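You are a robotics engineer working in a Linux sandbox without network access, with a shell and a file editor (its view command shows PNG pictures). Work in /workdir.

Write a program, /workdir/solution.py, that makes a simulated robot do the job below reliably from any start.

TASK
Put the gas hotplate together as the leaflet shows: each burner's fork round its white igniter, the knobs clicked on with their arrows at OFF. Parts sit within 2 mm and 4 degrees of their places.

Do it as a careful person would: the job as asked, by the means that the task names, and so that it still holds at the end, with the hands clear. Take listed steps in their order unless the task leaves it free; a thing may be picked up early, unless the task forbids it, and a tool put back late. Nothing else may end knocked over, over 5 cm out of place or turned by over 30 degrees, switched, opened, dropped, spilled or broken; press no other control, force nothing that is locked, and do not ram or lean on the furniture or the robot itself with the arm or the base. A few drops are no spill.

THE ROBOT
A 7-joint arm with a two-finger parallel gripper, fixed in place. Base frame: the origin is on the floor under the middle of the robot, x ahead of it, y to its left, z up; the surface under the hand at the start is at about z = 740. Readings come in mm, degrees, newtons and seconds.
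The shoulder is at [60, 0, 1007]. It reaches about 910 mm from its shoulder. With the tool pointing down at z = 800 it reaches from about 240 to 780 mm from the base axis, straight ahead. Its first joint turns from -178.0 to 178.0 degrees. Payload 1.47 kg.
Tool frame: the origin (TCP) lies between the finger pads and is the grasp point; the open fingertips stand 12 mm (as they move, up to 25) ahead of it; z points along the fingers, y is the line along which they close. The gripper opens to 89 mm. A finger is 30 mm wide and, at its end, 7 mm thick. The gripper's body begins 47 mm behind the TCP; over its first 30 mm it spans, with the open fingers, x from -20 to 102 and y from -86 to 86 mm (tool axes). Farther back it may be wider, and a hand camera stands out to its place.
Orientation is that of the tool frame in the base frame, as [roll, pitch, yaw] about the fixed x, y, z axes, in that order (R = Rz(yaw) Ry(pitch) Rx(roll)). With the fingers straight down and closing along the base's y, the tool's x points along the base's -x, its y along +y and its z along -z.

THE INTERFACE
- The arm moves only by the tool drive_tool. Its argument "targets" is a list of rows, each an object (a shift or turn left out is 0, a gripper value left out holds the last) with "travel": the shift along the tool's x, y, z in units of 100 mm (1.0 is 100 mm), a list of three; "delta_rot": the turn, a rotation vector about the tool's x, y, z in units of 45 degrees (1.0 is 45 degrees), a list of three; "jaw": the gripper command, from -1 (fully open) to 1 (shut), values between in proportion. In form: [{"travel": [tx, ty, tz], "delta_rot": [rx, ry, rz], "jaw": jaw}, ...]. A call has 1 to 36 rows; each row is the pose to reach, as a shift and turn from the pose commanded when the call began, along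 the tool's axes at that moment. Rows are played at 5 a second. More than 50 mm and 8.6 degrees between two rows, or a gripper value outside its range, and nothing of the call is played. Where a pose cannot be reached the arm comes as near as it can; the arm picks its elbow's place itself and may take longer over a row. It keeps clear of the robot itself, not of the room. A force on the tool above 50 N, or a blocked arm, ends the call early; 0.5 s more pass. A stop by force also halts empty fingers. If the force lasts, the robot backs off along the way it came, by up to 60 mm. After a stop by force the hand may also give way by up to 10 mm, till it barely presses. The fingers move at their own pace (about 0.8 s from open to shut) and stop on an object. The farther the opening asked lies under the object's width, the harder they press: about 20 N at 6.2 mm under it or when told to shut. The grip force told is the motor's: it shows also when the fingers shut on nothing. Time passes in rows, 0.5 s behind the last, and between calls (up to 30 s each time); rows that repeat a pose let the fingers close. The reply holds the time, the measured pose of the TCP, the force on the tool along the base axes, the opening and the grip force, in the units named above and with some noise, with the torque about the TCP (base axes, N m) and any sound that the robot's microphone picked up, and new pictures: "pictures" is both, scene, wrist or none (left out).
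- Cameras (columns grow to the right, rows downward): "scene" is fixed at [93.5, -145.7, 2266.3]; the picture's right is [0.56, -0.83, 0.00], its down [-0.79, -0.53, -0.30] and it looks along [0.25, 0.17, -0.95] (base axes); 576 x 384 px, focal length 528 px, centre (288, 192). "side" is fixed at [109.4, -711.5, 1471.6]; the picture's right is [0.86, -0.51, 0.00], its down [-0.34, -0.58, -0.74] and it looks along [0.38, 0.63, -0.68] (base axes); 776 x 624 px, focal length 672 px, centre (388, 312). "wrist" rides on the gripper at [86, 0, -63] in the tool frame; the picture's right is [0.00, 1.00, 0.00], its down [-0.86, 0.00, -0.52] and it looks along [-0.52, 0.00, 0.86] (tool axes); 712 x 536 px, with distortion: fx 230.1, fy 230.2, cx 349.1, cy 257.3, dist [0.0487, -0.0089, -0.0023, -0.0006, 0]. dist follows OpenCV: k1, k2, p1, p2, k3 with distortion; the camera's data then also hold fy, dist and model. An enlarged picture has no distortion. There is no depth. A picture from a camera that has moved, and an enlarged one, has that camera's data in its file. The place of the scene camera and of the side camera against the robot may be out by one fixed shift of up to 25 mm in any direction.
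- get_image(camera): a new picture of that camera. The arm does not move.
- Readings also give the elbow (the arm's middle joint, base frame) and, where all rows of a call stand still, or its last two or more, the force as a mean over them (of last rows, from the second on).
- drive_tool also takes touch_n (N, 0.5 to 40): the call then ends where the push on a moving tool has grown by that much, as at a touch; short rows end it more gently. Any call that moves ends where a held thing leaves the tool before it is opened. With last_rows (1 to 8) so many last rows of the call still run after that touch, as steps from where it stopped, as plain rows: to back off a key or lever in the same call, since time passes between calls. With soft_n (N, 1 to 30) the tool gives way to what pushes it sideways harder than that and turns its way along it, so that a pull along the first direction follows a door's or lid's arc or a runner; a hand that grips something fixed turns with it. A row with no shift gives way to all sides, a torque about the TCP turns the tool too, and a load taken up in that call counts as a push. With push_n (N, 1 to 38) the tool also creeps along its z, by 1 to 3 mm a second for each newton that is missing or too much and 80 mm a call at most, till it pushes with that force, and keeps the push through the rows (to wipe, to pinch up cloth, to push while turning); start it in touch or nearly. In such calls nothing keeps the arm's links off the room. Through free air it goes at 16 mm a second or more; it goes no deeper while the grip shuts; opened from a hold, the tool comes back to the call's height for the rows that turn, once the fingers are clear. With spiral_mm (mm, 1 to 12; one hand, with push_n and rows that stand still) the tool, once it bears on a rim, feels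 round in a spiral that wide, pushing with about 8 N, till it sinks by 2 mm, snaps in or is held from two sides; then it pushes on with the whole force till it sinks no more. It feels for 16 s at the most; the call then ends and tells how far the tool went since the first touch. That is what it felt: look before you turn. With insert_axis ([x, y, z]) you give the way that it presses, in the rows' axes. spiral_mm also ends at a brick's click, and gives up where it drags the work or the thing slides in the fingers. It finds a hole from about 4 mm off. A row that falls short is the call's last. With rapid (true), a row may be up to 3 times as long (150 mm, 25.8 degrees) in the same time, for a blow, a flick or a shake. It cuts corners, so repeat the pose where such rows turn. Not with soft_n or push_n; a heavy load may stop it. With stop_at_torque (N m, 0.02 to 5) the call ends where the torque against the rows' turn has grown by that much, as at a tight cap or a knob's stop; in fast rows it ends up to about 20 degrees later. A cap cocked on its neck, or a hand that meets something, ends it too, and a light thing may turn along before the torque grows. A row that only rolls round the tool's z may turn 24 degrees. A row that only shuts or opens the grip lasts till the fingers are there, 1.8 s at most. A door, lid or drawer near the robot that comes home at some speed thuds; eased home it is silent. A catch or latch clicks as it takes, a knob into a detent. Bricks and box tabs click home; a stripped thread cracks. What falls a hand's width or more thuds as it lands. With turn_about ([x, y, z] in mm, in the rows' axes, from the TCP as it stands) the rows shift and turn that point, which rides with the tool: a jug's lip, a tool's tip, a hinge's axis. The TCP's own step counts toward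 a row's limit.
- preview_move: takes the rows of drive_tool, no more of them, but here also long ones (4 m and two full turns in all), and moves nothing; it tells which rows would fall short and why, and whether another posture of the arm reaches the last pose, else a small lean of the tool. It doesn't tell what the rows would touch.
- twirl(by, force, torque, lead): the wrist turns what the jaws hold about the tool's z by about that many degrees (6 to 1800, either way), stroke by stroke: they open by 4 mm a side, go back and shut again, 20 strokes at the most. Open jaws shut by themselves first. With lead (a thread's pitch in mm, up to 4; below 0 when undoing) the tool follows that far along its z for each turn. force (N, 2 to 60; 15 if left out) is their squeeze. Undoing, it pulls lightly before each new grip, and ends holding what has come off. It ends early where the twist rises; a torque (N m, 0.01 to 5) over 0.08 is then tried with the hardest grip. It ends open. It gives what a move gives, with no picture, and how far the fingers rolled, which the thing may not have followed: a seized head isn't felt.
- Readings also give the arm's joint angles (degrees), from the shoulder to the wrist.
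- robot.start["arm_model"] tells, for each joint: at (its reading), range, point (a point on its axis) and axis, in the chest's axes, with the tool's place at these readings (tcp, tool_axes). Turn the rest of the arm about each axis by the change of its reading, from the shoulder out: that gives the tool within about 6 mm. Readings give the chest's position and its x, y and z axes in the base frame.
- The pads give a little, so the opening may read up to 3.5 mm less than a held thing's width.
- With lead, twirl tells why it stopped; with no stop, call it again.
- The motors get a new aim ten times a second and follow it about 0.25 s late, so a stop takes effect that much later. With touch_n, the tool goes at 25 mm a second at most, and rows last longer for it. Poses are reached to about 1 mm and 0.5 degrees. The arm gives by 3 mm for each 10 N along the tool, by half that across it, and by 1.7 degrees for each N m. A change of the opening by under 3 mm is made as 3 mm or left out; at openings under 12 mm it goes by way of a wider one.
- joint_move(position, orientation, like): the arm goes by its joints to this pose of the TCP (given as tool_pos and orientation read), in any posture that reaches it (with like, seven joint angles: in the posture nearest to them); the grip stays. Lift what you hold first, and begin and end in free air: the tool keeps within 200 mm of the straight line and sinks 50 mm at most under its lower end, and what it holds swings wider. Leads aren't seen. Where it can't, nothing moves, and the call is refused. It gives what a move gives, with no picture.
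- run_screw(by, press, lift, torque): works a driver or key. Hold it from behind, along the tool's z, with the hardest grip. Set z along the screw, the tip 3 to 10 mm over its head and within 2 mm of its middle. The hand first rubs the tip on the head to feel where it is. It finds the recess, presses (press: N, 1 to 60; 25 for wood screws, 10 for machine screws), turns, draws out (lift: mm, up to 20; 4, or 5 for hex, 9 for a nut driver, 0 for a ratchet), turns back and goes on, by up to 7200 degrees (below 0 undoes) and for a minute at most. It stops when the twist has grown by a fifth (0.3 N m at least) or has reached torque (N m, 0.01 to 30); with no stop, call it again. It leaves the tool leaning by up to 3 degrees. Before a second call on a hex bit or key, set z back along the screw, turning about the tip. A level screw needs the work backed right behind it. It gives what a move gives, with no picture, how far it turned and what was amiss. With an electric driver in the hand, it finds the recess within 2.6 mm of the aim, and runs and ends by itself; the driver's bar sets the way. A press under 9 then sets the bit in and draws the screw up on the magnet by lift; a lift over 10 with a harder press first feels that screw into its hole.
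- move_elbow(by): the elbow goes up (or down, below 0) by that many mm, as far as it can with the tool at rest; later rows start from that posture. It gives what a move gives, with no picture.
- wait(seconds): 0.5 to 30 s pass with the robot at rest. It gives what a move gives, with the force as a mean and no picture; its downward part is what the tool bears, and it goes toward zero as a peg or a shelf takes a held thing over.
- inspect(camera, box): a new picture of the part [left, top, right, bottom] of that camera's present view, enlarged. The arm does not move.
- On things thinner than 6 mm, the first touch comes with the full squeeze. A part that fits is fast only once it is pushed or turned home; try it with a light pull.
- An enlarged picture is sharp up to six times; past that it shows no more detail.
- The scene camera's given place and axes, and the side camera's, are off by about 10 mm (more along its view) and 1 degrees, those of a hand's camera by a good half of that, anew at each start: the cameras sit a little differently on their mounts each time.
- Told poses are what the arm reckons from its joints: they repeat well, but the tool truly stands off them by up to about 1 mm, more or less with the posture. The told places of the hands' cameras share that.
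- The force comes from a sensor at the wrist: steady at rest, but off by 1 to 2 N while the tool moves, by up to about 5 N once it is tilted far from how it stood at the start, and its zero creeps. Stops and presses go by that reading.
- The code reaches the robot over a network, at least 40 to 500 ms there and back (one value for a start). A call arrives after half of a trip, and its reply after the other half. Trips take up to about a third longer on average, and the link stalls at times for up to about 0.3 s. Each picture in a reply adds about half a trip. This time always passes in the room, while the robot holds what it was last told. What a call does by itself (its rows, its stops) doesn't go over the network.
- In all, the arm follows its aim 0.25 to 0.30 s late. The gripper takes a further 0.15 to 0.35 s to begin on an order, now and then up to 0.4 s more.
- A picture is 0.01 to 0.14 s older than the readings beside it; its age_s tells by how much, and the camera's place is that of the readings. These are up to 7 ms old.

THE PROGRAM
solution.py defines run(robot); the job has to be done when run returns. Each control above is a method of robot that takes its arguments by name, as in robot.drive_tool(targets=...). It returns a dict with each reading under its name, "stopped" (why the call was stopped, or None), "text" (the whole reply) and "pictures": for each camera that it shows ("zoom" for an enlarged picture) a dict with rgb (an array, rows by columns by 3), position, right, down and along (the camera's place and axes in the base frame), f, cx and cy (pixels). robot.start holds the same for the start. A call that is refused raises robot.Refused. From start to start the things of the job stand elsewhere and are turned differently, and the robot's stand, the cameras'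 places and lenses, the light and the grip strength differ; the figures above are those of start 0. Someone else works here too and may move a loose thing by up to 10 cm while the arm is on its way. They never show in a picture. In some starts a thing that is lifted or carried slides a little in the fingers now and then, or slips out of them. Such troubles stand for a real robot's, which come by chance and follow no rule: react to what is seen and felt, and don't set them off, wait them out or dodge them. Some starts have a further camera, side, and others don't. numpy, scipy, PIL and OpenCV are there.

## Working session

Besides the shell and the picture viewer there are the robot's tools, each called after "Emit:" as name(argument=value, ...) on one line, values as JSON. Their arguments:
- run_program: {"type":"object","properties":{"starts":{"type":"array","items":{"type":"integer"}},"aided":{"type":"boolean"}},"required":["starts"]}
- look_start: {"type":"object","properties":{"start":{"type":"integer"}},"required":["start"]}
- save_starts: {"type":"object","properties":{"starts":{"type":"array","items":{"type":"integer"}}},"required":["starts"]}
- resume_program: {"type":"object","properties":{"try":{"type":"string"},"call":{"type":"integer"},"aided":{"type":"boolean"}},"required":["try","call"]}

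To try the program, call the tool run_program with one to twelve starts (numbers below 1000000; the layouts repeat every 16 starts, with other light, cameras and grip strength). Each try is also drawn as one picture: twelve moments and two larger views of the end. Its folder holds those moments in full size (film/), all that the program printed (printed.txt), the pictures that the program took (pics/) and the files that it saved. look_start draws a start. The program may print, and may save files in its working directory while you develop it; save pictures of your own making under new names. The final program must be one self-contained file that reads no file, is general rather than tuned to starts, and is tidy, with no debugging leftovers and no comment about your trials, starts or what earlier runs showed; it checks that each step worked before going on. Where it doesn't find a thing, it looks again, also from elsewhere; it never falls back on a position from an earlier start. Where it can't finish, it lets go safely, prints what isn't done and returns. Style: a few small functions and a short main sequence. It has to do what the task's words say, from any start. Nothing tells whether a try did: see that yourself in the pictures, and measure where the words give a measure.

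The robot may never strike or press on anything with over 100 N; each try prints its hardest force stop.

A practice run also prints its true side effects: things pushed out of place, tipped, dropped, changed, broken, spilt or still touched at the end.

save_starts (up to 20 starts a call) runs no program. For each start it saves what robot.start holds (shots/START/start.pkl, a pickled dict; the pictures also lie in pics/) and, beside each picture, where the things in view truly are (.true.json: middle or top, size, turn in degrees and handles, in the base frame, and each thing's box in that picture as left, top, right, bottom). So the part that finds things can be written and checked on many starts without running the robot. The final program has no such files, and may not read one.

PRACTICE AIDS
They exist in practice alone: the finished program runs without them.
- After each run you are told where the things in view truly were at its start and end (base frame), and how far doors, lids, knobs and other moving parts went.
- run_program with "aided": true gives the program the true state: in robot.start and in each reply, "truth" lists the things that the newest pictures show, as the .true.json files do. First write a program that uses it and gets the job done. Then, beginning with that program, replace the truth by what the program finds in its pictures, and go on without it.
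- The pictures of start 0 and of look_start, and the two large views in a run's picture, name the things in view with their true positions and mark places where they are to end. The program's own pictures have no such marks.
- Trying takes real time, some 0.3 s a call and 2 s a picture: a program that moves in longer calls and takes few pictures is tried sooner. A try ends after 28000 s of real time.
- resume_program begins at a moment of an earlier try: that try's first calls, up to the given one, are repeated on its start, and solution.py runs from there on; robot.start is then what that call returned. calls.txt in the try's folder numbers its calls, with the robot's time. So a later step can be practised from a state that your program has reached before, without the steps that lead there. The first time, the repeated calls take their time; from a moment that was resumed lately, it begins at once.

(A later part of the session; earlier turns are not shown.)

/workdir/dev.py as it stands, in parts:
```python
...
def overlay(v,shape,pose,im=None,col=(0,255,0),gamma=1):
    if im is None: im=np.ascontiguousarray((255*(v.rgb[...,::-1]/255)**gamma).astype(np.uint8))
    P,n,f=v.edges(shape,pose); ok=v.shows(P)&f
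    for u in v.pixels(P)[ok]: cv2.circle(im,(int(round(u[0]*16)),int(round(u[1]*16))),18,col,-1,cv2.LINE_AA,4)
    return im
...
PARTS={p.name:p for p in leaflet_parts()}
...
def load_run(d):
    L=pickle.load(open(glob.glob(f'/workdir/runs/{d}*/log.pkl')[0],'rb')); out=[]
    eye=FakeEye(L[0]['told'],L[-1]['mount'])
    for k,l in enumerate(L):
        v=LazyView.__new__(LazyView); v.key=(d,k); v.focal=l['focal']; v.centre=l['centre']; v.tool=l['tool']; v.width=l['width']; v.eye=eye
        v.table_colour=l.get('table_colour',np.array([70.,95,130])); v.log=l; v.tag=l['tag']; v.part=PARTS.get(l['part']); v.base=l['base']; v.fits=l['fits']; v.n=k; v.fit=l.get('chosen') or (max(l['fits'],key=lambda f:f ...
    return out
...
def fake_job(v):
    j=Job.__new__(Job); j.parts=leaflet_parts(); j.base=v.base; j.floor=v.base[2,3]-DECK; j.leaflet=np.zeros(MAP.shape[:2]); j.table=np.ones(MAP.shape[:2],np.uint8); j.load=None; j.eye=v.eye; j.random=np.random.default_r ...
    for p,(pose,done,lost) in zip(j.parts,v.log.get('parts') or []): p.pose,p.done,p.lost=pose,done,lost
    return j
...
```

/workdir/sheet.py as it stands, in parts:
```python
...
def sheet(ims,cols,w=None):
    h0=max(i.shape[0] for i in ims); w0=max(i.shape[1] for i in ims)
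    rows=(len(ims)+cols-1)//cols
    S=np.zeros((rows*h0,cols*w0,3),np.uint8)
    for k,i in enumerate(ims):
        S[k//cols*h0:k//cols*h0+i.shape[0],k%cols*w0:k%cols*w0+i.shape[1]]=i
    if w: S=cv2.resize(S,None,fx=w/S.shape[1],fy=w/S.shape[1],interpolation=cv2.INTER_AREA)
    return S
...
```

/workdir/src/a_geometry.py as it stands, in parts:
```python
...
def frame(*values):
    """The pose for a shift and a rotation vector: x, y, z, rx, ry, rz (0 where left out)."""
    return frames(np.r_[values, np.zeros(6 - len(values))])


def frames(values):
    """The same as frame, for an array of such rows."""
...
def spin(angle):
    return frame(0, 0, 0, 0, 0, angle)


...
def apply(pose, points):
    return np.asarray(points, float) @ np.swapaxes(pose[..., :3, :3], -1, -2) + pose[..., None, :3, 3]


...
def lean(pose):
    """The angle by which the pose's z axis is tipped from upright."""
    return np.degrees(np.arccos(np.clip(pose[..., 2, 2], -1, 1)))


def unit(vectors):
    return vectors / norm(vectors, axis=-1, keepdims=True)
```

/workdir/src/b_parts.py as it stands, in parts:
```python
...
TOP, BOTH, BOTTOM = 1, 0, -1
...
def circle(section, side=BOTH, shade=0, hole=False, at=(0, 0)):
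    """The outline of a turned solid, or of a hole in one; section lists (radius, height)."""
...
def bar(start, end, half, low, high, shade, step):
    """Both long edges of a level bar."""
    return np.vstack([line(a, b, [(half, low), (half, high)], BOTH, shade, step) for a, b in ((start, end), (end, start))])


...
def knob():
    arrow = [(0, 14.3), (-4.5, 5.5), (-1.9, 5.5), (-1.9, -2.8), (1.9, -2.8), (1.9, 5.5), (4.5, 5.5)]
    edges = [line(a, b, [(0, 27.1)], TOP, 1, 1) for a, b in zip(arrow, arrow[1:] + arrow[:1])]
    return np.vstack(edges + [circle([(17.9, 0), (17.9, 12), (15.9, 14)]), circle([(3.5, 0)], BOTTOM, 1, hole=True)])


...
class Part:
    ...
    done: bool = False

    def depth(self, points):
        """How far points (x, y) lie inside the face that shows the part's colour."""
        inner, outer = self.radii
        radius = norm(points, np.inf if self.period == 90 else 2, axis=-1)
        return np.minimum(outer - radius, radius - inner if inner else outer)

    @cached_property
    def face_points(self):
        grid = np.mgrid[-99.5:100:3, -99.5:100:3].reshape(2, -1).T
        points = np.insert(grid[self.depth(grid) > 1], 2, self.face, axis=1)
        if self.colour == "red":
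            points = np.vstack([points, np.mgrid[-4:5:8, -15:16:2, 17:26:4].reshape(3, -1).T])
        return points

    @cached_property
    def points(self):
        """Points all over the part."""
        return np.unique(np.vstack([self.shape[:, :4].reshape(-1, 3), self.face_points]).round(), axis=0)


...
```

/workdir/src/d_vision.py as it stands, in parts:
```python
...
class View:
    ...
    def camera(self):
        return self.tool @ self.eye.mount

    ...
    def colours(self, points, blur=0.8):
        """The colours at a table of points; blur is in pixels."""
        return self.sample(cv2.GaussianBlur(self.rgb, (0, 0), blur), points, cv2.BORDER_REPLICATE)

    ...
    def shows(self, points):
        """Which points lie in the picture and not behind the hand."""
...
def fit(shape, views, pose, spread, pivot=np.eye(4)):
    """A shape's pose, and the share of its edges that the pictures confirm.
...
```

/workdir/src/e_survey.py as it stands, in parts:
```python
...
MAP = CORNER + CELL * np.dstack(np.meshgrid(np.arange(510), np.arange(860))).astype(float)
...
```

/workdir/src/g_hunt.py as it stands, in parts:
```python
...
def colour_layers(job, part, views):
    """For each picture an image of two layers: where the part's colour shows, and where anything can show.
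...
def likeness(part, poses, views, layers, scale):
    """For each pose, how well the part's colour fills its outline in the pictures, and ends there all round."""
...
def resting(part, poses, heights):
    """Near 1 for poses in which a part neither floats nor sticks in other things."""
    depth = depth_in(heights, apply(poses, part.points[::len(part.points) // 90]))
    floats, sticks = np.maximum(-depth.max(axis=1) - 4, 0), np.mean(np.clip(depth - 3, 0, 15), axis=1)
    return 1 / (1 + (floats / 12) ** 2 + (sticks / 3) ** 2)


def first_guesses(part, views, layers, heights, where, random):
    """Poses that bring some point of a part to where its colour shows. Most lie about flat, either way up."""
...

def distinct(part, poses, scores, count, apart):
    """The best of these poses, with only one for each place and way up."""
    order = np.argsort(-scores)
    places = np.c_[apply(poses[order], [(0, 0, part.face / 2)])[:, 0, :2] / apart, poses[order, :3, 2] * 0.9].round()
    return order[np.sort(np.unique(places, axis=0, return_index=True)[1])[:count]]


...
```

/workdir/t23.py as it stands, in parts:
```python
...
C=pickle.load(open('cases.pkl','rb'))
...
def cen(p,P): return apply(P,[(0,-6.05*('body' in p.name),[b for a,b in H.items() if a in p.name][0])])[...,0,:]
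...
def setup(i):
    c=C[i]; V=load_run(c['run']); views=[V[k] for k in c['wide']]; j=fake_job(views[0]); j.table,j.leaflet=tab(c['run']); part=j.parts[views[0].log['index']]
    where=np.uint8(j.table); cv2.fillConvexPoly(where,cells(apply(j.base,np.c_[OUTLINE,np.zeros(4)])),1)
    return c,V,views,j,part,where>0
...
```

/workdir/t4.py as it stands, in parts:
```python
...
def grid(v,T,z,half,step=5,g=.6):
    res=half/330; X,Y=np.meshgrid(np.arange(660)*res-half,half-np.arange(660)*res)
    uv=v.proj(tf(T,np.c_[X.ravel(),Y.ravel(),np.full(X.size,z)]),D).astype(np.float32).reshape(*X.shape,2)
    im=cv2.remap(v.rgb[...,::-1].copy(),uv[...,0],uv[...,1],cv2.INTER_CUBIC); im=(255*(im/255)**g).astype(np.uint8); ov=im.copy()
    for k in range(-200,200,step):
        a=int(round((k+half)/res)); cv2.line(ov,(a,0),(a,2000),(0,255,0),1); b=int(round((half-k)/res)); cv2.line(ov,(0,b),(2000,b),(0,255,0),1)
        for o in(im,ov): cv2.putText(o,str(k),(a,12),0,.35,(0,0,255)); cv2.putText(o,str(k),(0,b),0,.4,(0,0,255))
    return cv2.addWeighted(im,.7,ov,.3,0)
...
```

View /workdir/v/a.png

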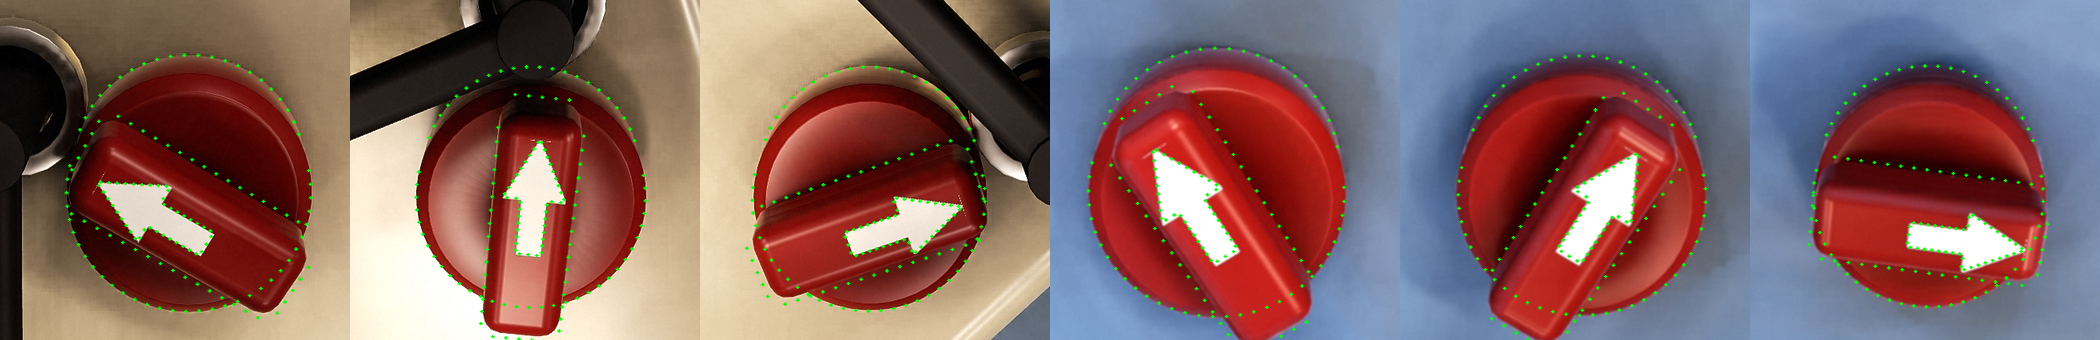

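```bash
cd /workdir && python - <<'E'
p='src/b_parts.py'; s=open(p).read()
s=s.replace('''    return np.vstack(edges + [circle([(17.9, 0), (17.9, 12), (15.9, 14)]), circle''','''    edges += [bar((0, -15), (0, 15), 5.7, 15, 25.8, 0, 3), bar((-4, 0), (4, 0), 16.4, 15, 25.8, 0, 2)]
    return np.vstack(edges + [circle([(17.9, 0), (17.9, 12), (15.9, 14)]), circle''')
s=s.replace('''        if self.colour == "red":
            points = np.vstack([points, np.mgrid[-4:5:8, -15:16:2, 17:26:4].reshape(3, -1).T])
        return points
''','''        return points
''').replace('''        points = np.insert(grid[self.depth(grid) > 1], 2, self.face, axis=1)
        return points
''','''        return np.insert(grid[self.depth(grid) > 1], 2, self.face, axis=1)
''')
s=s.replace('''    @cached_property
    def points(self):''','''    @cached_property
    def middle(self):
        return frame(0, 0, self.points[:, 2].max() / 2)

    @cached_property
    def points(self):''')
open(p,'w').write(s)
p='src/g_hunt.py'; s=open(p).read()
a=s.index('def distinct'); 
s=s[:a]+'''def distinct(part, poses, scores, count):
    """The best of these poses, but few that are alike, or that crowd in one place."""
    order = np.argsort(-scores)
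    middles = (poses @ part.middle)[:, :2, 3] / np.sqrt(part.radii[1])
    kinds = np.c_[middles / 2, poses[:, :3, 2] * 0.9].round()
    order = order[np.sort(np.unique(kinds[order], axis=0, return_index=True)[1])[:1000]]
    crowd = np.tril(norm(middles[order] - middles[order, None], axis=-1) < 5).sum(axis=1)
    return order[np.argsort(-scores[order] / (crowd + 6))[:count]]


def hunt(job, part, views, where):
    """The likeliest poses of a part within a map, best first, by random trials that close in."""
    layers, heights = colour_layers(job, part, views), job.heights(2, [part])
    poses = first_guesses(part, views, layers, heights, where, job.random)
    for step, count in ((1, 300), (0.8, 200), (0.6, 120), (0.5, 80), (0.4, 50), (0.3, 30), (0.2, 20), (0.12, 20), (0, 20)):
        size = step * np.sqrt(part.radii[1])
        scores = likeness(part, poses, views, layers, np.clip(size, 1, 4)) * resting(part, poses, heights)
        best = distinct(part, poses, scores, count)
        if step == 0:
            return poses[best], scores[best]
        moves = job.random.normal(size=(4000, 6)) * size * np.r_[1, 1, 1, [70 / part.radii[1]] * 3]
        moves[:, 5] *= job.random.choice([1, 8], 4000)
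        moves[:len(best)] = 0
        poses = poses[best][np.arange(4000) % len(best)] @ part.middle @ frames(moves) @ inv(part.middle)


def roughness(part, pose, views):
    """How uneven a flame ring is on the faces that the pictures show: more than 0 if that is its toothed top."""
    angle = np.arange(0, 2 * np.pi, 0.7 / part.radii[1])
    found = []
    for view in views:
        facing = unit(view.camera[:3, 3] - pose[:3, 3]) @ pose[:3, 2]
        points = apply(pose, np.array([np.c_[r * np.cos(angle), r * np.sin(angle), 0 * angle + part.face * (facing > 0)]
                                       for r in part.radii[1] - np.array([1.5, 2.5])]))
        red = np.log(view.colours(points)[..., 0] + 20)
        bumps = abs(2 * red - np.roll(red, 3, axis=1) - np.roll(red, -3, axis=1))
        found.append((round(float(facing),2), round(float(np.median(bumps[view.shows(points)])),3)))
    return found


def identify(job, part, views, where):
    guesses = hunt(job, part, views, where)[0][:4]
    turn = 6 * bool(part.period)
    flips = [np.eye(4)] + [frame(0, 0, part.face - 2 * part.middle[2, 3] + z, 0, 180) for z in (0,)]
    out = []
    for guess in guesses:
        about = frame(0, 0, np.mean(part.shape[part.shape[:, 5, 1] == BOTH, :4, 2]))
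        for flip in (0, 180):
            for angle in (0, 180) if part.colour == "red" else (0,):
                out.append(fit(part.shape, views, guess @ about @ frame(0, 0, 0, 0, flip) @ spin(angle) @ inv(about), (2.5, 2.5, 2.5, 6, 6, turn), part.middle))
    poses, qualities = map(np.array, zip(*out))
    return poses, qualities, likeness(part, poses, views, colour_layers(job, part, views), 1), resting(part, poses, job.heights(2, [part]))
'''
open(p,'w').write(s)
E
cat > t26.py <<'E'
from t23 import *
def one(i):
    c,V,views,j,part,where=setup(i); t0=time.time(); t=c['truth']; views=[V[k] for k in c['close']]
    where=where&(norm(MAP-t['centre'][:2],axis=-1)<part.radii[1]+50)
    P,q,l,r=identify(j,part,views,where); d=norm(cen(part,P)-t['centre'],axis=1); sc=q*np.sqrt(l*r); k=sc.argmax()
    opp=np.flatnonzero(P[:,:3,2]@P[k,:3,2]<0); o=opp[sc[opp].argmax()]
    good=d[k]<3.5 and abs(lean(P[k])-t['tilt'])<8
    m='%s %d %s tilt %d | d %.1f lean %.0f q %.2f l %.2f r %.2f | opp d %.1f q %.2f l %.2f r %.2f %.0fs'%('ok ' if good else 'BAD',i,part.name,t['tilt'],d[k],lean(P[k]),q[k],l[k],r[k],d[o],q[o],l[o],r[o],time.time()-t0)
    if part.colour=='brass': m+=' '+str(roughness(part,P[k],views))
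    return good,m,sc[o]/sc[k],q[k],l[k],part.colour
if __name__=='__main__':
    ids=[int(a) for a in sys.argv[1:]] or [i for i,c in enumerate(C) if c['close']]
    with Pool(2) as p: R=p.map(one,ids,chunksize=4)
    for g,m,ratio,q,l,col in R:
        if not g or ratio>.85 or q<.55 or l<.5 or col=='brass' or len(sys.argv)>1: print(m)
    print(sum(r[0] for r in R),len(R))
E
export OMP_NUM_THREADS=1 OPENBLAS_NUM_THREADS=1; time python t26.py
```

```text
BAD 0 large drip ring tilt 2 | d 2.1 lean 178 q 0.68 l 1.22 r 1.00 | opp d 0.8 q 0.61 l 0.83 r 1.00 7s
BAD 1 small drip ring tilt 29 | d 1.5 lean 150 q 0.80 l 1.33 r 1.00 | opp d 0.9 q 0.67 l 1.07 r 1.00 7s
ok  5 inner flame crown tilt 31 | d 1.4 lean 31 q 0.78 l 1.00 r 1.00 | opp d 1.4 q 0.76 l 0.74 r 1.00 6s [(0.69, 0.083), (0.87, 0.123), (0.98, 0.12)]
ok  6 large flame ring tilt 180 | d 1.6 lean 180 q 0.81 l 0.79 r 1.00 | opp d 1.7 q 0.68 l 1.06 r 1.00 6s [(-0.94, 0.012), (-0.94, 0.011), (-0.94, 0.017)]
BAD 15 red gas knob tilt 0 | d 3.0 lean 14 q 0.48 l 0.84 r 1.00 | opp d 10.9 q 0.48 l 0.81 r 0.99 7s
BAD 18 large drip ring tilt 4 | d 1.4 lean 175 q 0.63 l 1.36 r 0.99 | opp d 1.1 q 0.49 l 0.79 r 1.00 7s
BAD 19 small drip ring tilt 4 | d 0.6 lean 176 q 0.68 l 1.48 r 1.00 | opp d 1.6 q 0.54 l 1.02 r 1.00 7s
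BAD 21 small burner body tilt 0 | d 11.3 lean 0 q 0.75 l 0.87 r 1.00 | opp d 4.8 q 0.41 l 0.84 r 1.00 6s
ok  22 inner flame crown tilt 0 | d 0.6 lean 1 q 0.76 l 1.25 r 1.00 | opp d 0.7 q 0.77 l 0.95 r 1.00 5s [(0.94, 0.08), (0.94, 0.088), (0.94, 0.092)]
ok  23 large flame ring tilt 31 | d 0.6 lean 31 q 0.58 l 0.84 r 1.00 | opp d 6.0 q 0.44 l 0.57 r 1.00 6s [(0.95, 0.125), (0.95, 0.135), (0.79, 0.148)]
ok  24 small flame ring tilt 15 | d 0.4 lean 15 q 0.71 l 1.26 r 1.00 | opp d 0.5 q 0.70 l 0.97 r 1.00 6s [(0.85, 0.235), (0.83, 0.175), (0.89, 0.25)]
ok  27 small burner disc tilt 74 | d 0.9 lean 75 q 0.43 l 1.02 r 0.99 | opp d 5.9 q 0.39 l 0.90 r 0.98 5s
ok  32 red gas knob tilt 6 | d 1.1 lean 3 q 0.50 l 0.75 r 1.00 | opp d 13.6 q 0.45 l 0.75 r 0.93 7s
BAD 33 large drip ring tilt 0 | d 3.5 lean 179 q 0.74 l 1.50 r 1.00 | opp d 1.8 q 0.51 l 0.83 r 1.00 7s
BAD 34 large drip ring tilt 0 | d 2.8 lean 179 q 0.73 l 1.56 r 1.00 | opp d 1.5 q 0.56 l 0.82 r 1.00 7s
BAD 35 small drip ring tilt 0 | d 2.7 lean 178 q 0.66 l 0.71 r 1.00 | opp d 1.8 q 0.63 l 0.45 r 1.00 7s
ok  39 inner flame crown tilt 0 | d 1.1 lean 2 q 0.64 l 1.22 r 1.00 | opp d 1.1 q 0.65 l 0.98 r 1.00 6s [(0.95, 0.121), (0.94, 0.137), (0.94, 0.112)]
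ok  40 large flame ring tilt 6 | d 1.8 lean 5 q 0.56 l 1.15 r 1.00 | opp d 1.4 q 0.53 l 0.78 r 1.00 6s [(0.97, 0.111), (0.97, 0.147), (0.95, 0.138)]
ok  41 large flame ring tilt 6 | d 1.9 lean 5 q 0.54 l 1.20 r 1.00 | opp d 1.4 q 0.48 l 0.96 r 1.00 6s [(0.97, 0.121), (0.97, 0.142), (0.94, 0.15)]
ok  42 small flame ring tilt 0 | d 2.0 lean 6 q 0.54 l 0.98 r 0.67 | opp d 15.1 q 0.45 l 0.78 r 0.81 6s [(0.92, 0.116), (0.92, 0.222), (0.94, 0.221)]
ok  43 small flame ring tilt 0 | d 1.2 lean 1 q 0.66 l 0.94 r 1.00 | opp d 1.2 q 0.62 l 0.81 r 1.00 6s [(0.96, 0.128), (0.95, 0.273), (0.94, 0.229)]
ok  44 small flame ring tilt 0 | d 1.1 lean 0 q 0.68 l 0.96 r 0.98 | opp d 1.0 q 0.65 l 0.80 r 0.98 6s [(0.95, 0.132), (0.95, 0.267), (0.95, 0.212)]
BAD 53 large drip ring tilt 6 | d 1.8 lean 174 q 0.74 l 1.45 r 0.98 | opp d 0.5 q 0.62 l 0.90 r 1.00 7s
BAD 54 small drip ring tilt 5 | d 1.1 lean 174 q 0.71 l 1.53 r 1.00 | opp d 1.7 q 0.60 l 0.96 r 1.00 8s
BAD 55 large burner body tilt 180 | d 4.2 lean 2 q 0.65 l 1.43 r 1.00 | opp d 3.7 q 0.59 l 1.24 r 1.00 7s
BAD 57 inner flame crown tilt 44 | d 1.5 lean 135 q 0.74 l 0.77 r 0.99 | opp d 1.5 q 0.77 l 0.68 r 0.99 6s [(-0.75, 0.127), (-0.49, 0.067), (-0.38, 0.042)]
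ok  58 inner flame crown tilt 0 | d 0.4 lean 1 q 0.64 l 0.86 r 0.99 | opp d 2.3 q 0.58 l 0.68 r 1.00 6s [(0.96, 0.041), (0.96, 0.059), (0.95, 0.05)]
ok  60 small flame ring tilt 7 | d 0.8 lean 7 q 0.72 l 1.26 r 0.98 | opp d 0.8 q 0.67 l 1.18 r 1.00 7s [(0.91, 0.159), (0.94, 0.252), (0.98, 0.241)]
ok  70 inner flame crown tilt 0 | d 1.1 lean 2 q 0.71 l 1.10 r 1.00 | opp d 1.3 q 0.70 l 0.99 r 1.00 6s [(0.95, 0.056), (0.99, 0.119), (0.95, 0.065)]
BAD 76 large grate tilt 0 | d 61.1 lean 0 q 0.85 l 1.01 r 1.00 | opp d 61.7 q 0.21 l 0.30 r 1.00 8s
ok  80 large flame ring tilt 0 | d 2.0 lean 0 q 0.60 l 0.78 r 1.00 | opp d 1.0 q 0.53 l 0.59 r 1.00 7s [(0.95, 0.252), (0.96, 0.256), (0.96, 0.239)]
ok  84 small burner body tilt 24 | d 0.6 lean 25 q 0.90 l 0.38 r 1.00 | opp d 6.0 q 0.54 l 0.45 r 1.00 7s
ok  85 inner flame crown tilt 0 | d 0.8 lean 1 q 0.74 l 1.18 r 1.00 | opp d 0.9 q 0.75 l 1.01 r 1.00 7s [(0.95, 0.045), (0.99, 0.119), (0.96, 0.051)]
ok  89 large flame ring tilt 0 | d 0.7 lean 0 q 0.58 l 0.82 r 1.00 | opp d 3.8 q 0.55 l 0.59 r 0.87 7s [(0.96, 0.237), (0.96, 0.28), (0.96, 0.236)]
59 73
real	4m22.131s
user	8m28.195s
sys	0m8.085s
```

```bash
cd /workdir && cat > t27.py <<'E'
from t23 import *
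for i in (5,22,58,85,24,43,80,40,6):
    c=C[i]; V=load_run(c['run']); views=[V[k] for k in c['close']]; j=fake_job(views[0]); part=PARTS[c['truth']['name']]; pose=views[-1].fit['pose'] if i!=6 else frame(669.9,109.3,740)
    a=np.radians(np.arange(0,360,.5)); out=[]
    for dr in (0,1,2):
        P=apply(pose,np.c_[(part.radii[1]-dr)*np.cos(a),(part.radii[1]-dr)*np.sin(a),0*a+part.face])[None]
        F=np.array([abs(np.fft.rfft(np.log(v.colours(P)[0,:,0]+20)))/360 for v in views]).mean(0); k=8+F[8:60].argmax(); out.append((int(k),round(float(F[k]),3)))
    print(i,part.name,out)
ims=[]
for d in ('017_start103','017_start110'):
    V=load_run(d)
    for v in V:
        if v.tag=='measure_load' and 'cap' in v.part.name:
            sh=np.vstack([circle([(35,14)],hole=True),circle([(35,0)],hole=True),circle([(35,6)],hole=True)]); im=overlay(v,sh[::3],v.fit['pose'],gamma=.5); ims.append(im)
cv2.imwrite('v/a.png',sheet(ims,2,1600))
E
python t27.py
```

```text
5 inner flame crown [(13, 0.116), (13, 0.198), (11, 0.085)]
22 inner flame crown [(12, 0.067), (12, 0.201), (13, 0.051)]
58 inner flame crown [(13, 0.163), (12, 0.382), (11, 0.061)]
85 inner flame crown [(12, 0.124), (12, 0.163), (11, 0.055)]
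24 small flame ring [(24, 0.414), (24, 0.245), (23, 0.089)]
43 small flame ring [(24, 0.488), (24, 0.301), (22, 0.082)]
80 large flame ring [(33, 0.188), (31, 0.124), (30, 0.116)]
40 large flame ring [(32, 0.269), (32, 0.212), (29, 0.07)]
6 large flame ring [(8, 0.018), (8, 0.007), (9, 0.007)]
```

View /workdir/v/a.png

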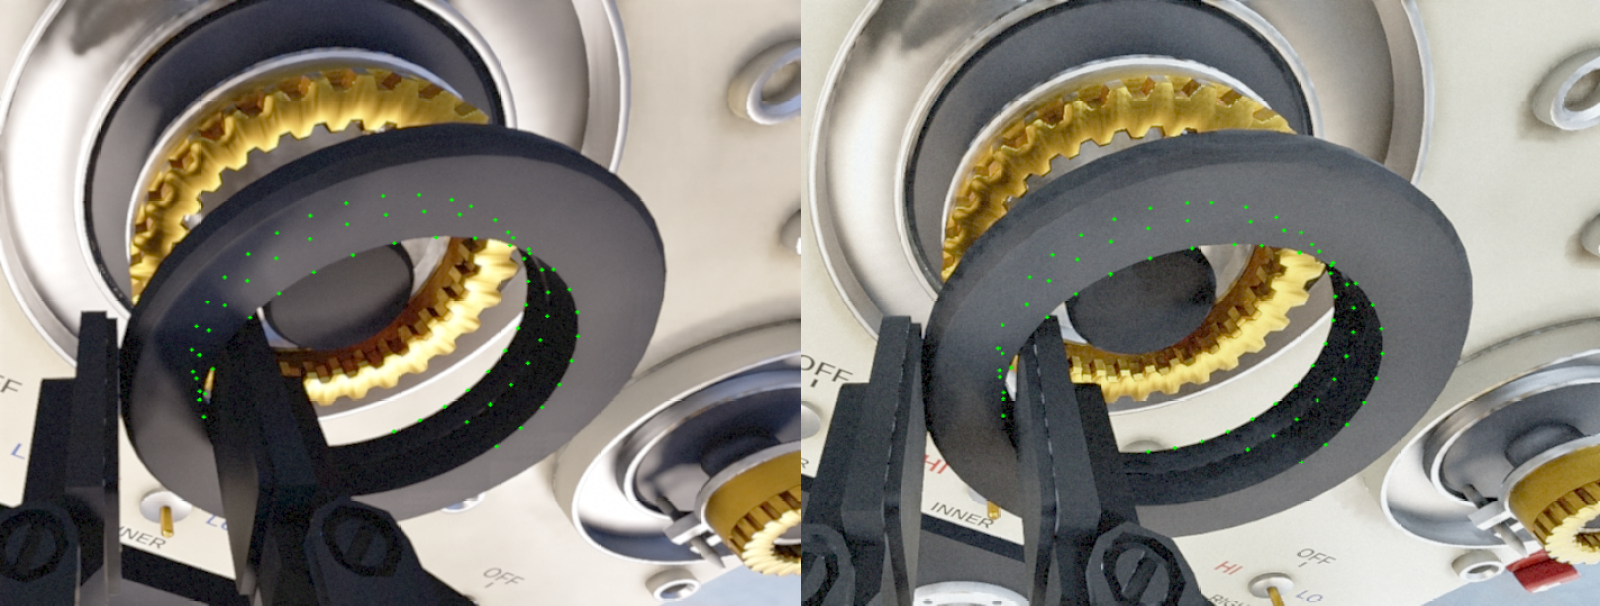

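```bash
cd /workdir && ls && wc -l src/*.py && cat src/a_geometry.py src/b_parts.py
```

```text
__pycache__
build.sh
cal1.pkl
cal1b.pkl
cases.pkl
dbg
dev.py
devlib.py
geo.py
lg.sh
m.py
mkcases.py
pics
rec.sh
refine.py
runs
sheet.py
shots
show.py
solution.py
src
src_v15
src_v17
start0
t1.py
t10.py
t11.py
t12.py
t13.py
t14.py
t15.py
t16.py
t17.py
t18.py
t19.py
t2.py
t20.py
t21.py
t22.py
t23.py
t24.py
t25.py
t26.py
t27.py
t3.py
t4.py
t5.py
t6.py
t7.py
t8.py
t9.py
v
   74 src/a_geometry.py
  168 src/b_parts.py
  132 src/c_arm.py
  210 src/d_vision.py
  105 src/e_survey.py
   69 src/f_job.py
  123 src/g_find.py
  121 src/g_hunt.py
  154 src/h_handle.py
   55 src/i_main.py
 1211 total
"""Puts the gas hotplate together, in the order of its leaflet.

The hand camera is calibrated on the hotplate. Each part is then found by its colour, measured by
fitting its known edges, picked up, measured again in the fingers, lowered on to its seat by touch
and checked. Lengths are in mm, angles in degrees; poses are 4 x 4 matrices.
"""
from contextlib import suppress
from dataclasses import dataclass
from functools import cached_property

import cv2
import numpy as np
from numpy.linalg import inv, norm
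from scipy.spatial.transform import Rotation

UP = np.array([0.0, 0.0, 1.0])


class Trouble(Exception):
    """A step did not work out."""


# ---------------------------------------------------------------- poses

def frame(*values):
    """The pose for a shift and a rotation vector: x, y, z, rx, ry, rz (0 where left out)."""
    return frames(np.r_[values, np.zeros(6 - len(values))])


def frames(values):
    """The same as frame, for an array of such rows."""
    poses = np.zeros(values.shape[:-1] + (4, 4))
    poses[..., :3, :3] = Rotation.from_rotvec(values[..., 3:], degrees=True).as_matrix()
    poses[..., :3, 3] = values[..., :3]
    poses[..., 3, 3] = 1
    return poses


def values_of(pose):
    """The inverse of frames."""
    turn = Rotation.from_matrix(pose[..., :3, :3]).as_rotvec(degrees=True)
    return np.concatenate([pose[..., :3, 3], turn], axis=-1)


def spin(angle):
    return frame(0, 0, 0, 0, 0, angle)


def raised(pose, by):
    return frame(0, 0, by) @ pose


def apply(pose, points):
    return np.asarray(points, float) @ np.swapaxes(pose[..., :3, :3], -1, -2) + pose[..., None, :3, 3]


def wrap(angle, period=360):
    return (angle + period / 2) % period - period / 2


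def heading(pose):
    """The turn about the vertical, read from the pose's y axis."""
    return np.degrees(np.arctan2(-pose[..., 0, 1], pose[..., 1, 1]))


def lean(pose):
    """The angle by which the pose's z axis is tipped from upright."""
    return np.degrees(np.arccos(np.clip(pose[..., 2, 2], -1, 1)))


def unit(vectors):
    return vectors / norm(vectors, axis=-1, keepdims=True)


# ---------------------------------------------------------------- the hotplate and its parts
# A shape is a list of edge samples. Each holds four corners of the solid's cross-section (the one
# that stands out most, as seen from the camera, makes the edge), the edge's direction, its shade
# (1 where the solid is brighter than what lies beside it, -1 where darker, 0 if unknown) and the
# side from which it is seen.

TOP, BOTH, BOTTOM = 1, 0, -1


def samples(points, along, section, side, shade):
    out = np.cross(along, UP)
    corners = [points + way * out + z * UP for way, z in (section * 4)[:4]]
    return np.stack(corners + [along, np.tile((shade, side, 0), (len(along), 1))], axis=1)


def circle(section, side=BOTH, shade=0, hole=False, at=(0, 0)):
    """The outline of a turned solid, or of a hole in one; section lists (radius, height)."""
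    count = int(np.clip(section[0][0] * 3.1, 31, 101))
    angle = np.arange(count) * 2 * np.pi / count
    way = -1 if hole else 1
    along = way * np.c_[-np.sin(angle), np.cos(angle), 0 * angle]
    return samples(np.r_[at, 0.0], along, [(way * r, z) for r, z in section], side, shade)


def line(start, end, section, side, shade, step):
    """A straight edge with the solid on its left; section lists (way to the right, height)."""
    start, end = np.r_[start, 0.0], np.r_[end, 0.0]
    count = max(2, int(norm(end - start) / step))
    points = start + np.outer((np.arange(count) + 0.5) / count, end - start)
    return samples(points, np.tile(unit(end - start), (count, 1)), section, side, shade)


def bar(start, end, half, low, high, shade, step):
    """Both long edges of a level bar."""
    return np.vstack([line(a, b, [(half, low), (half, high)], BOTH, shade, step) for a, b in ((start, end), (end, start))])


def drip_ring(outer, inner):
    return np.vstack([circle([(outer, 0), (outer, 14)]), circle([(outer - 2, 14)], TOP, 1, hole=True),
                      circle([(inner + 1.2, 0), (inner, 7.5)], hole=True), circle([(inner + 2, 6.5)], TOP)])


def burner_body(flange, dot, top):
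    prongs = [bar((x, -flange - 1), (x, -flange - 11.5), 2.5, 17.8, 17.8, 1, 1) for x in (-6.4, 6.4)]
    tips = [line((x - 2, -flange - 12.1), (x + 2, -flange - 12.1), [(0, 17.8)], BOTH, 1, 1) for x in (-6.4, 6.4)]
    return np.vstack([circle([(flange, 17.8)], TOP), circle([(flange, 14), (flange, 17.8)]), circle([(dot, top)], TOP, -1),
                      circle([(13, 1), (13, 14)], BOTTOM), circle([(7.5, 0)], BOTTOM, hole=True)] + prongs + tips)


def flame_ring(outer, inner, top, bore):
    return np.vstack([circle([(outer, 0), (outer, top)]), circle([(bore, 0), (inner, top)], hole=True),
                      circle([(outer, top)], TOP), circle([(inner, top)], TOP, hole=True),
                      circle([(outer, 0)], BOTTOM), circle([(bore, 0)], BOTTOM, hole=True)])


def cap(outer, boss, inner=None):
    edges = [circle([(outer, 6), (outer, 12), (outer - 2, 14)], BOTH, -1), circle([(outer - 2, 14)], TOP, 1),
             circle([(boss, 0)], BOTTOM), circle([(boss + 1, 0), (boss + 1, 6)], BOTTOM)]
    if inner:
        edges.append(circle([(inner, 14)], TOP, hole=True))
        edges.append(circle([(inner, 0), (inner, 14)], BOTTOM, hole=True))
    return np.vstack(edges)


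def grate(half):
    edges = []
    for x, y in ((1, 0), (0, 1), (-1, 0), (0, -1)):
        out, side = np.array([x, y]), np.array([-y, x])
        edges.append(bar(half * out - (half - 6) * side, half * out + (half - 6) * side, 3.3, 25.3, 31.5, -1, 7))
        edges.append(bar(32 * out, (half - 5) * out, 3.4, 58.3, 66, -1, 5))
        edges.append(circle([(4, 0), (4, 12)], BOTTOM, -1, at=half * (out + side))[::4])
    return np.vstack(edges)


def knob():
    arrow = [(0, 14.3), (-4.5, 5.5), (-1.9, 5.5), (-1.9, -2.8), (1.9, -2.8), (1.9, 5.5), (4.5, 5.5)]
    edges = [line(a, b, [(0, 27.1)], TOP, 1, 1) for a, b in zip(arrow, arrow[1:] + arrow[:1])]
    edges += [bar((0, -15), (0, 15), 5.7, 15, 25.8, 0, 3), bar((-4, 0), (4, 0), 16.4, 15, 25.8, 0, 2)]
    return np.vstack(edges + [circle([(17.9, 0), (17.9, 12), (15.9, 14)]), circle([(3.5, 0)], BOTTOM, 1, hole=True)])


@dataclass(eq=False)
class Part:
    """A part, in its own frame: the origin is the middle of its underside."""
    name: str
    shape: np.ndarray
    colour: str
    radii: tuple        # inner and outer radius of the face that shows this colour
    face: float         # that face's height
    hold: tuple         # where the fingertips go; they close along y
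    width: float        # the opening when it is held
    seat: tuple         # its place on the hotplate
    entry: float        # it may meet the hotplate from this far over its seat
    period: int = 0     # the least turn that leaves it the same; 0 for a round part
    gap: float = 0      # the fingers stop it this far over its seat
    pose: np.ndarray = None
    lost: bool = False
    done: bool = False

    def depth(self, points):
        """How far points (x, y) lie inside the face that shows the part's colour."""
        inner, outer = self.radii
        radius = norm(points, np.inf if self.period == 90 else 2, axis=-1)
        return np.minimum(outer - radius, radius - inner if inner else outer)

    @cached_property
    def face_points(self):
        grid = np.mgrid[-99.5:100:3, -99.5:100:3].reshape(2, -1).T
        return np.insert(grid[self.depth(grid) > 1], 2, self.face, axis=1)

    @cached_property
    def middle(self):
        return frame(0, 0, self.points[:, 2].max() / 2)

    @cached_property
    def points(self):
        """Points all over the part."""
        return np.unique(np.vstack([self.shape[:, :4].reshape(-1, 3), self.face_points]).round(), axis=0)


# The hotplate's frame: the origin is on its top, under the large burner; y points away from the knobs.
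DECK = 60
OUTLINE = [(-120, -194), (340, -194), (340, 116), (-120, 116)]
LARGE, SMALL = (0, 0), (235, 0)
PLATES = [(LARGE, 62), (SMALL, 40)]
IGNITERS = [(0, -57), (235, -35)]
STEMS = [(-50, -151), (50, -151), (235, -151)]
SOCKETS = [(x + i * half, j * half) for x, half in ((0, 97), (235, 78)) for i in (-1, 1) for j in (-1, 1)]
PLATE_EDGES = np.vstack([circle([(r - 0.2, 0), (r - 0.2, 3.8), (r - 1.4, 5)], shade=-1, at=at) for at, r in PLATES])
FITTING_EDGES = np.vstack([circle([(11, 0), (11, 6)], at=at) for at in SOCKETS]
                          + [circle([(8, 6)], at=at) for at in SOCKETS]
                          + [circle([(12, 0), (12, 3)], at=at) for at in STEMS])


def leaflet_parts():
    """The loose parts, in the order in which the leaflet puts them on."""
    return [
        Part("large drip ring", drip_ring(89, 62.4), "white", (63, 89), 9, (0, 87.4, 4), 3, (*LARGE, 0), 38),
        Part("small drip ring", drip_ring(67.3, 40.8), "white", (41, 67), 9, (0, 65.4, 4), 3.5, (*SMALL, 0), 38),
        Part("large burner body", burner_body(50, 4.9, 31), "white", (0, 50), 18, (0, 0, 19.5), 18,
             (*LARGE, 5.5), 19, 360),
        Part("small burner body", burner_body(28, 12.5, 28.7), "white", (0, 28), 18, (0, 0, 19.5), 33,
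             (*SMALL, 5.5), 19, 360),
        Part("inner flame crown", flame_ring(15.8, 10.6, 21, 10.4), "brass", (9.5, 16), 21, (0, 0, 6), 31,
             (*LARGE, 25.5), 12),
        Part("large flame ring", flame_ring(48.6, 37.3, 17, 39.5), "brass", (36.3, 48), 17, (0, 41.3, 3), 14,
             (*LARGE, 25.5), 22, gap=5),
        Part("small flame ring", flame_ring(26.9, 18.2, 17, 18), "brass", (17, 26.5), 17, (0, 0, 4), 53,
             (*SMALL, 25.5), 12),
        Part("inner burner disc", cap(18, 7.8), "black", (0, 18), 12, (0, 0, 4), 36, (*LARGE, 40.5), 7),
        Part("black ring cap", cap(50.8, 37, 35), "black", (35, 50), 12, (0, 41.2, 4), 19, (*LARGE, 36.5), 19),
        Part("small burner disc", cap(29, 15.2), "black", (0, 29), 12, (0, 0, 4), 58, (*SMALL, 36.5), 7),
        Part("large grate", grate(97), "black", (94, 100), 29, (42, 0, 50.5), 7, (*LARGE, 0), 16, 90),
        Part("small grate", grate(78), "black", (75, 81), 29, (43, 0, 52.5), 7, (*SMALL, 0), 16, 90),
    ] + [Part("red gas knob", knob(), "red", (0, 18), 14, (0, 0, 14.5), 12, (*at, 3), 14, 360) for at in STEMS]


TILTS = np.array([0, 12, 20, 26, 32, 38, 44])


def grips(part):
    """The tool's poses on a part: by turn about the part, by side of the camera, by tilt (camera up)."""
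    turns = [90] if part.colour == "red" else range(0, 360, 90 if part.period == 90 else 10)
    tilted = [frame(-max(15 - tilt / 2, 5), 0, 0, 0, tilt) @ frame(15, 0, -tip_depth(part.width)) for tilt in TILTS]
    return np.array([[spin(turn) @ frame(*part.hold, 0, 0, side) @ frame(0, 0, 0, 180) @ tilted for side in (180, 0)]
                     for turn in turns])
```

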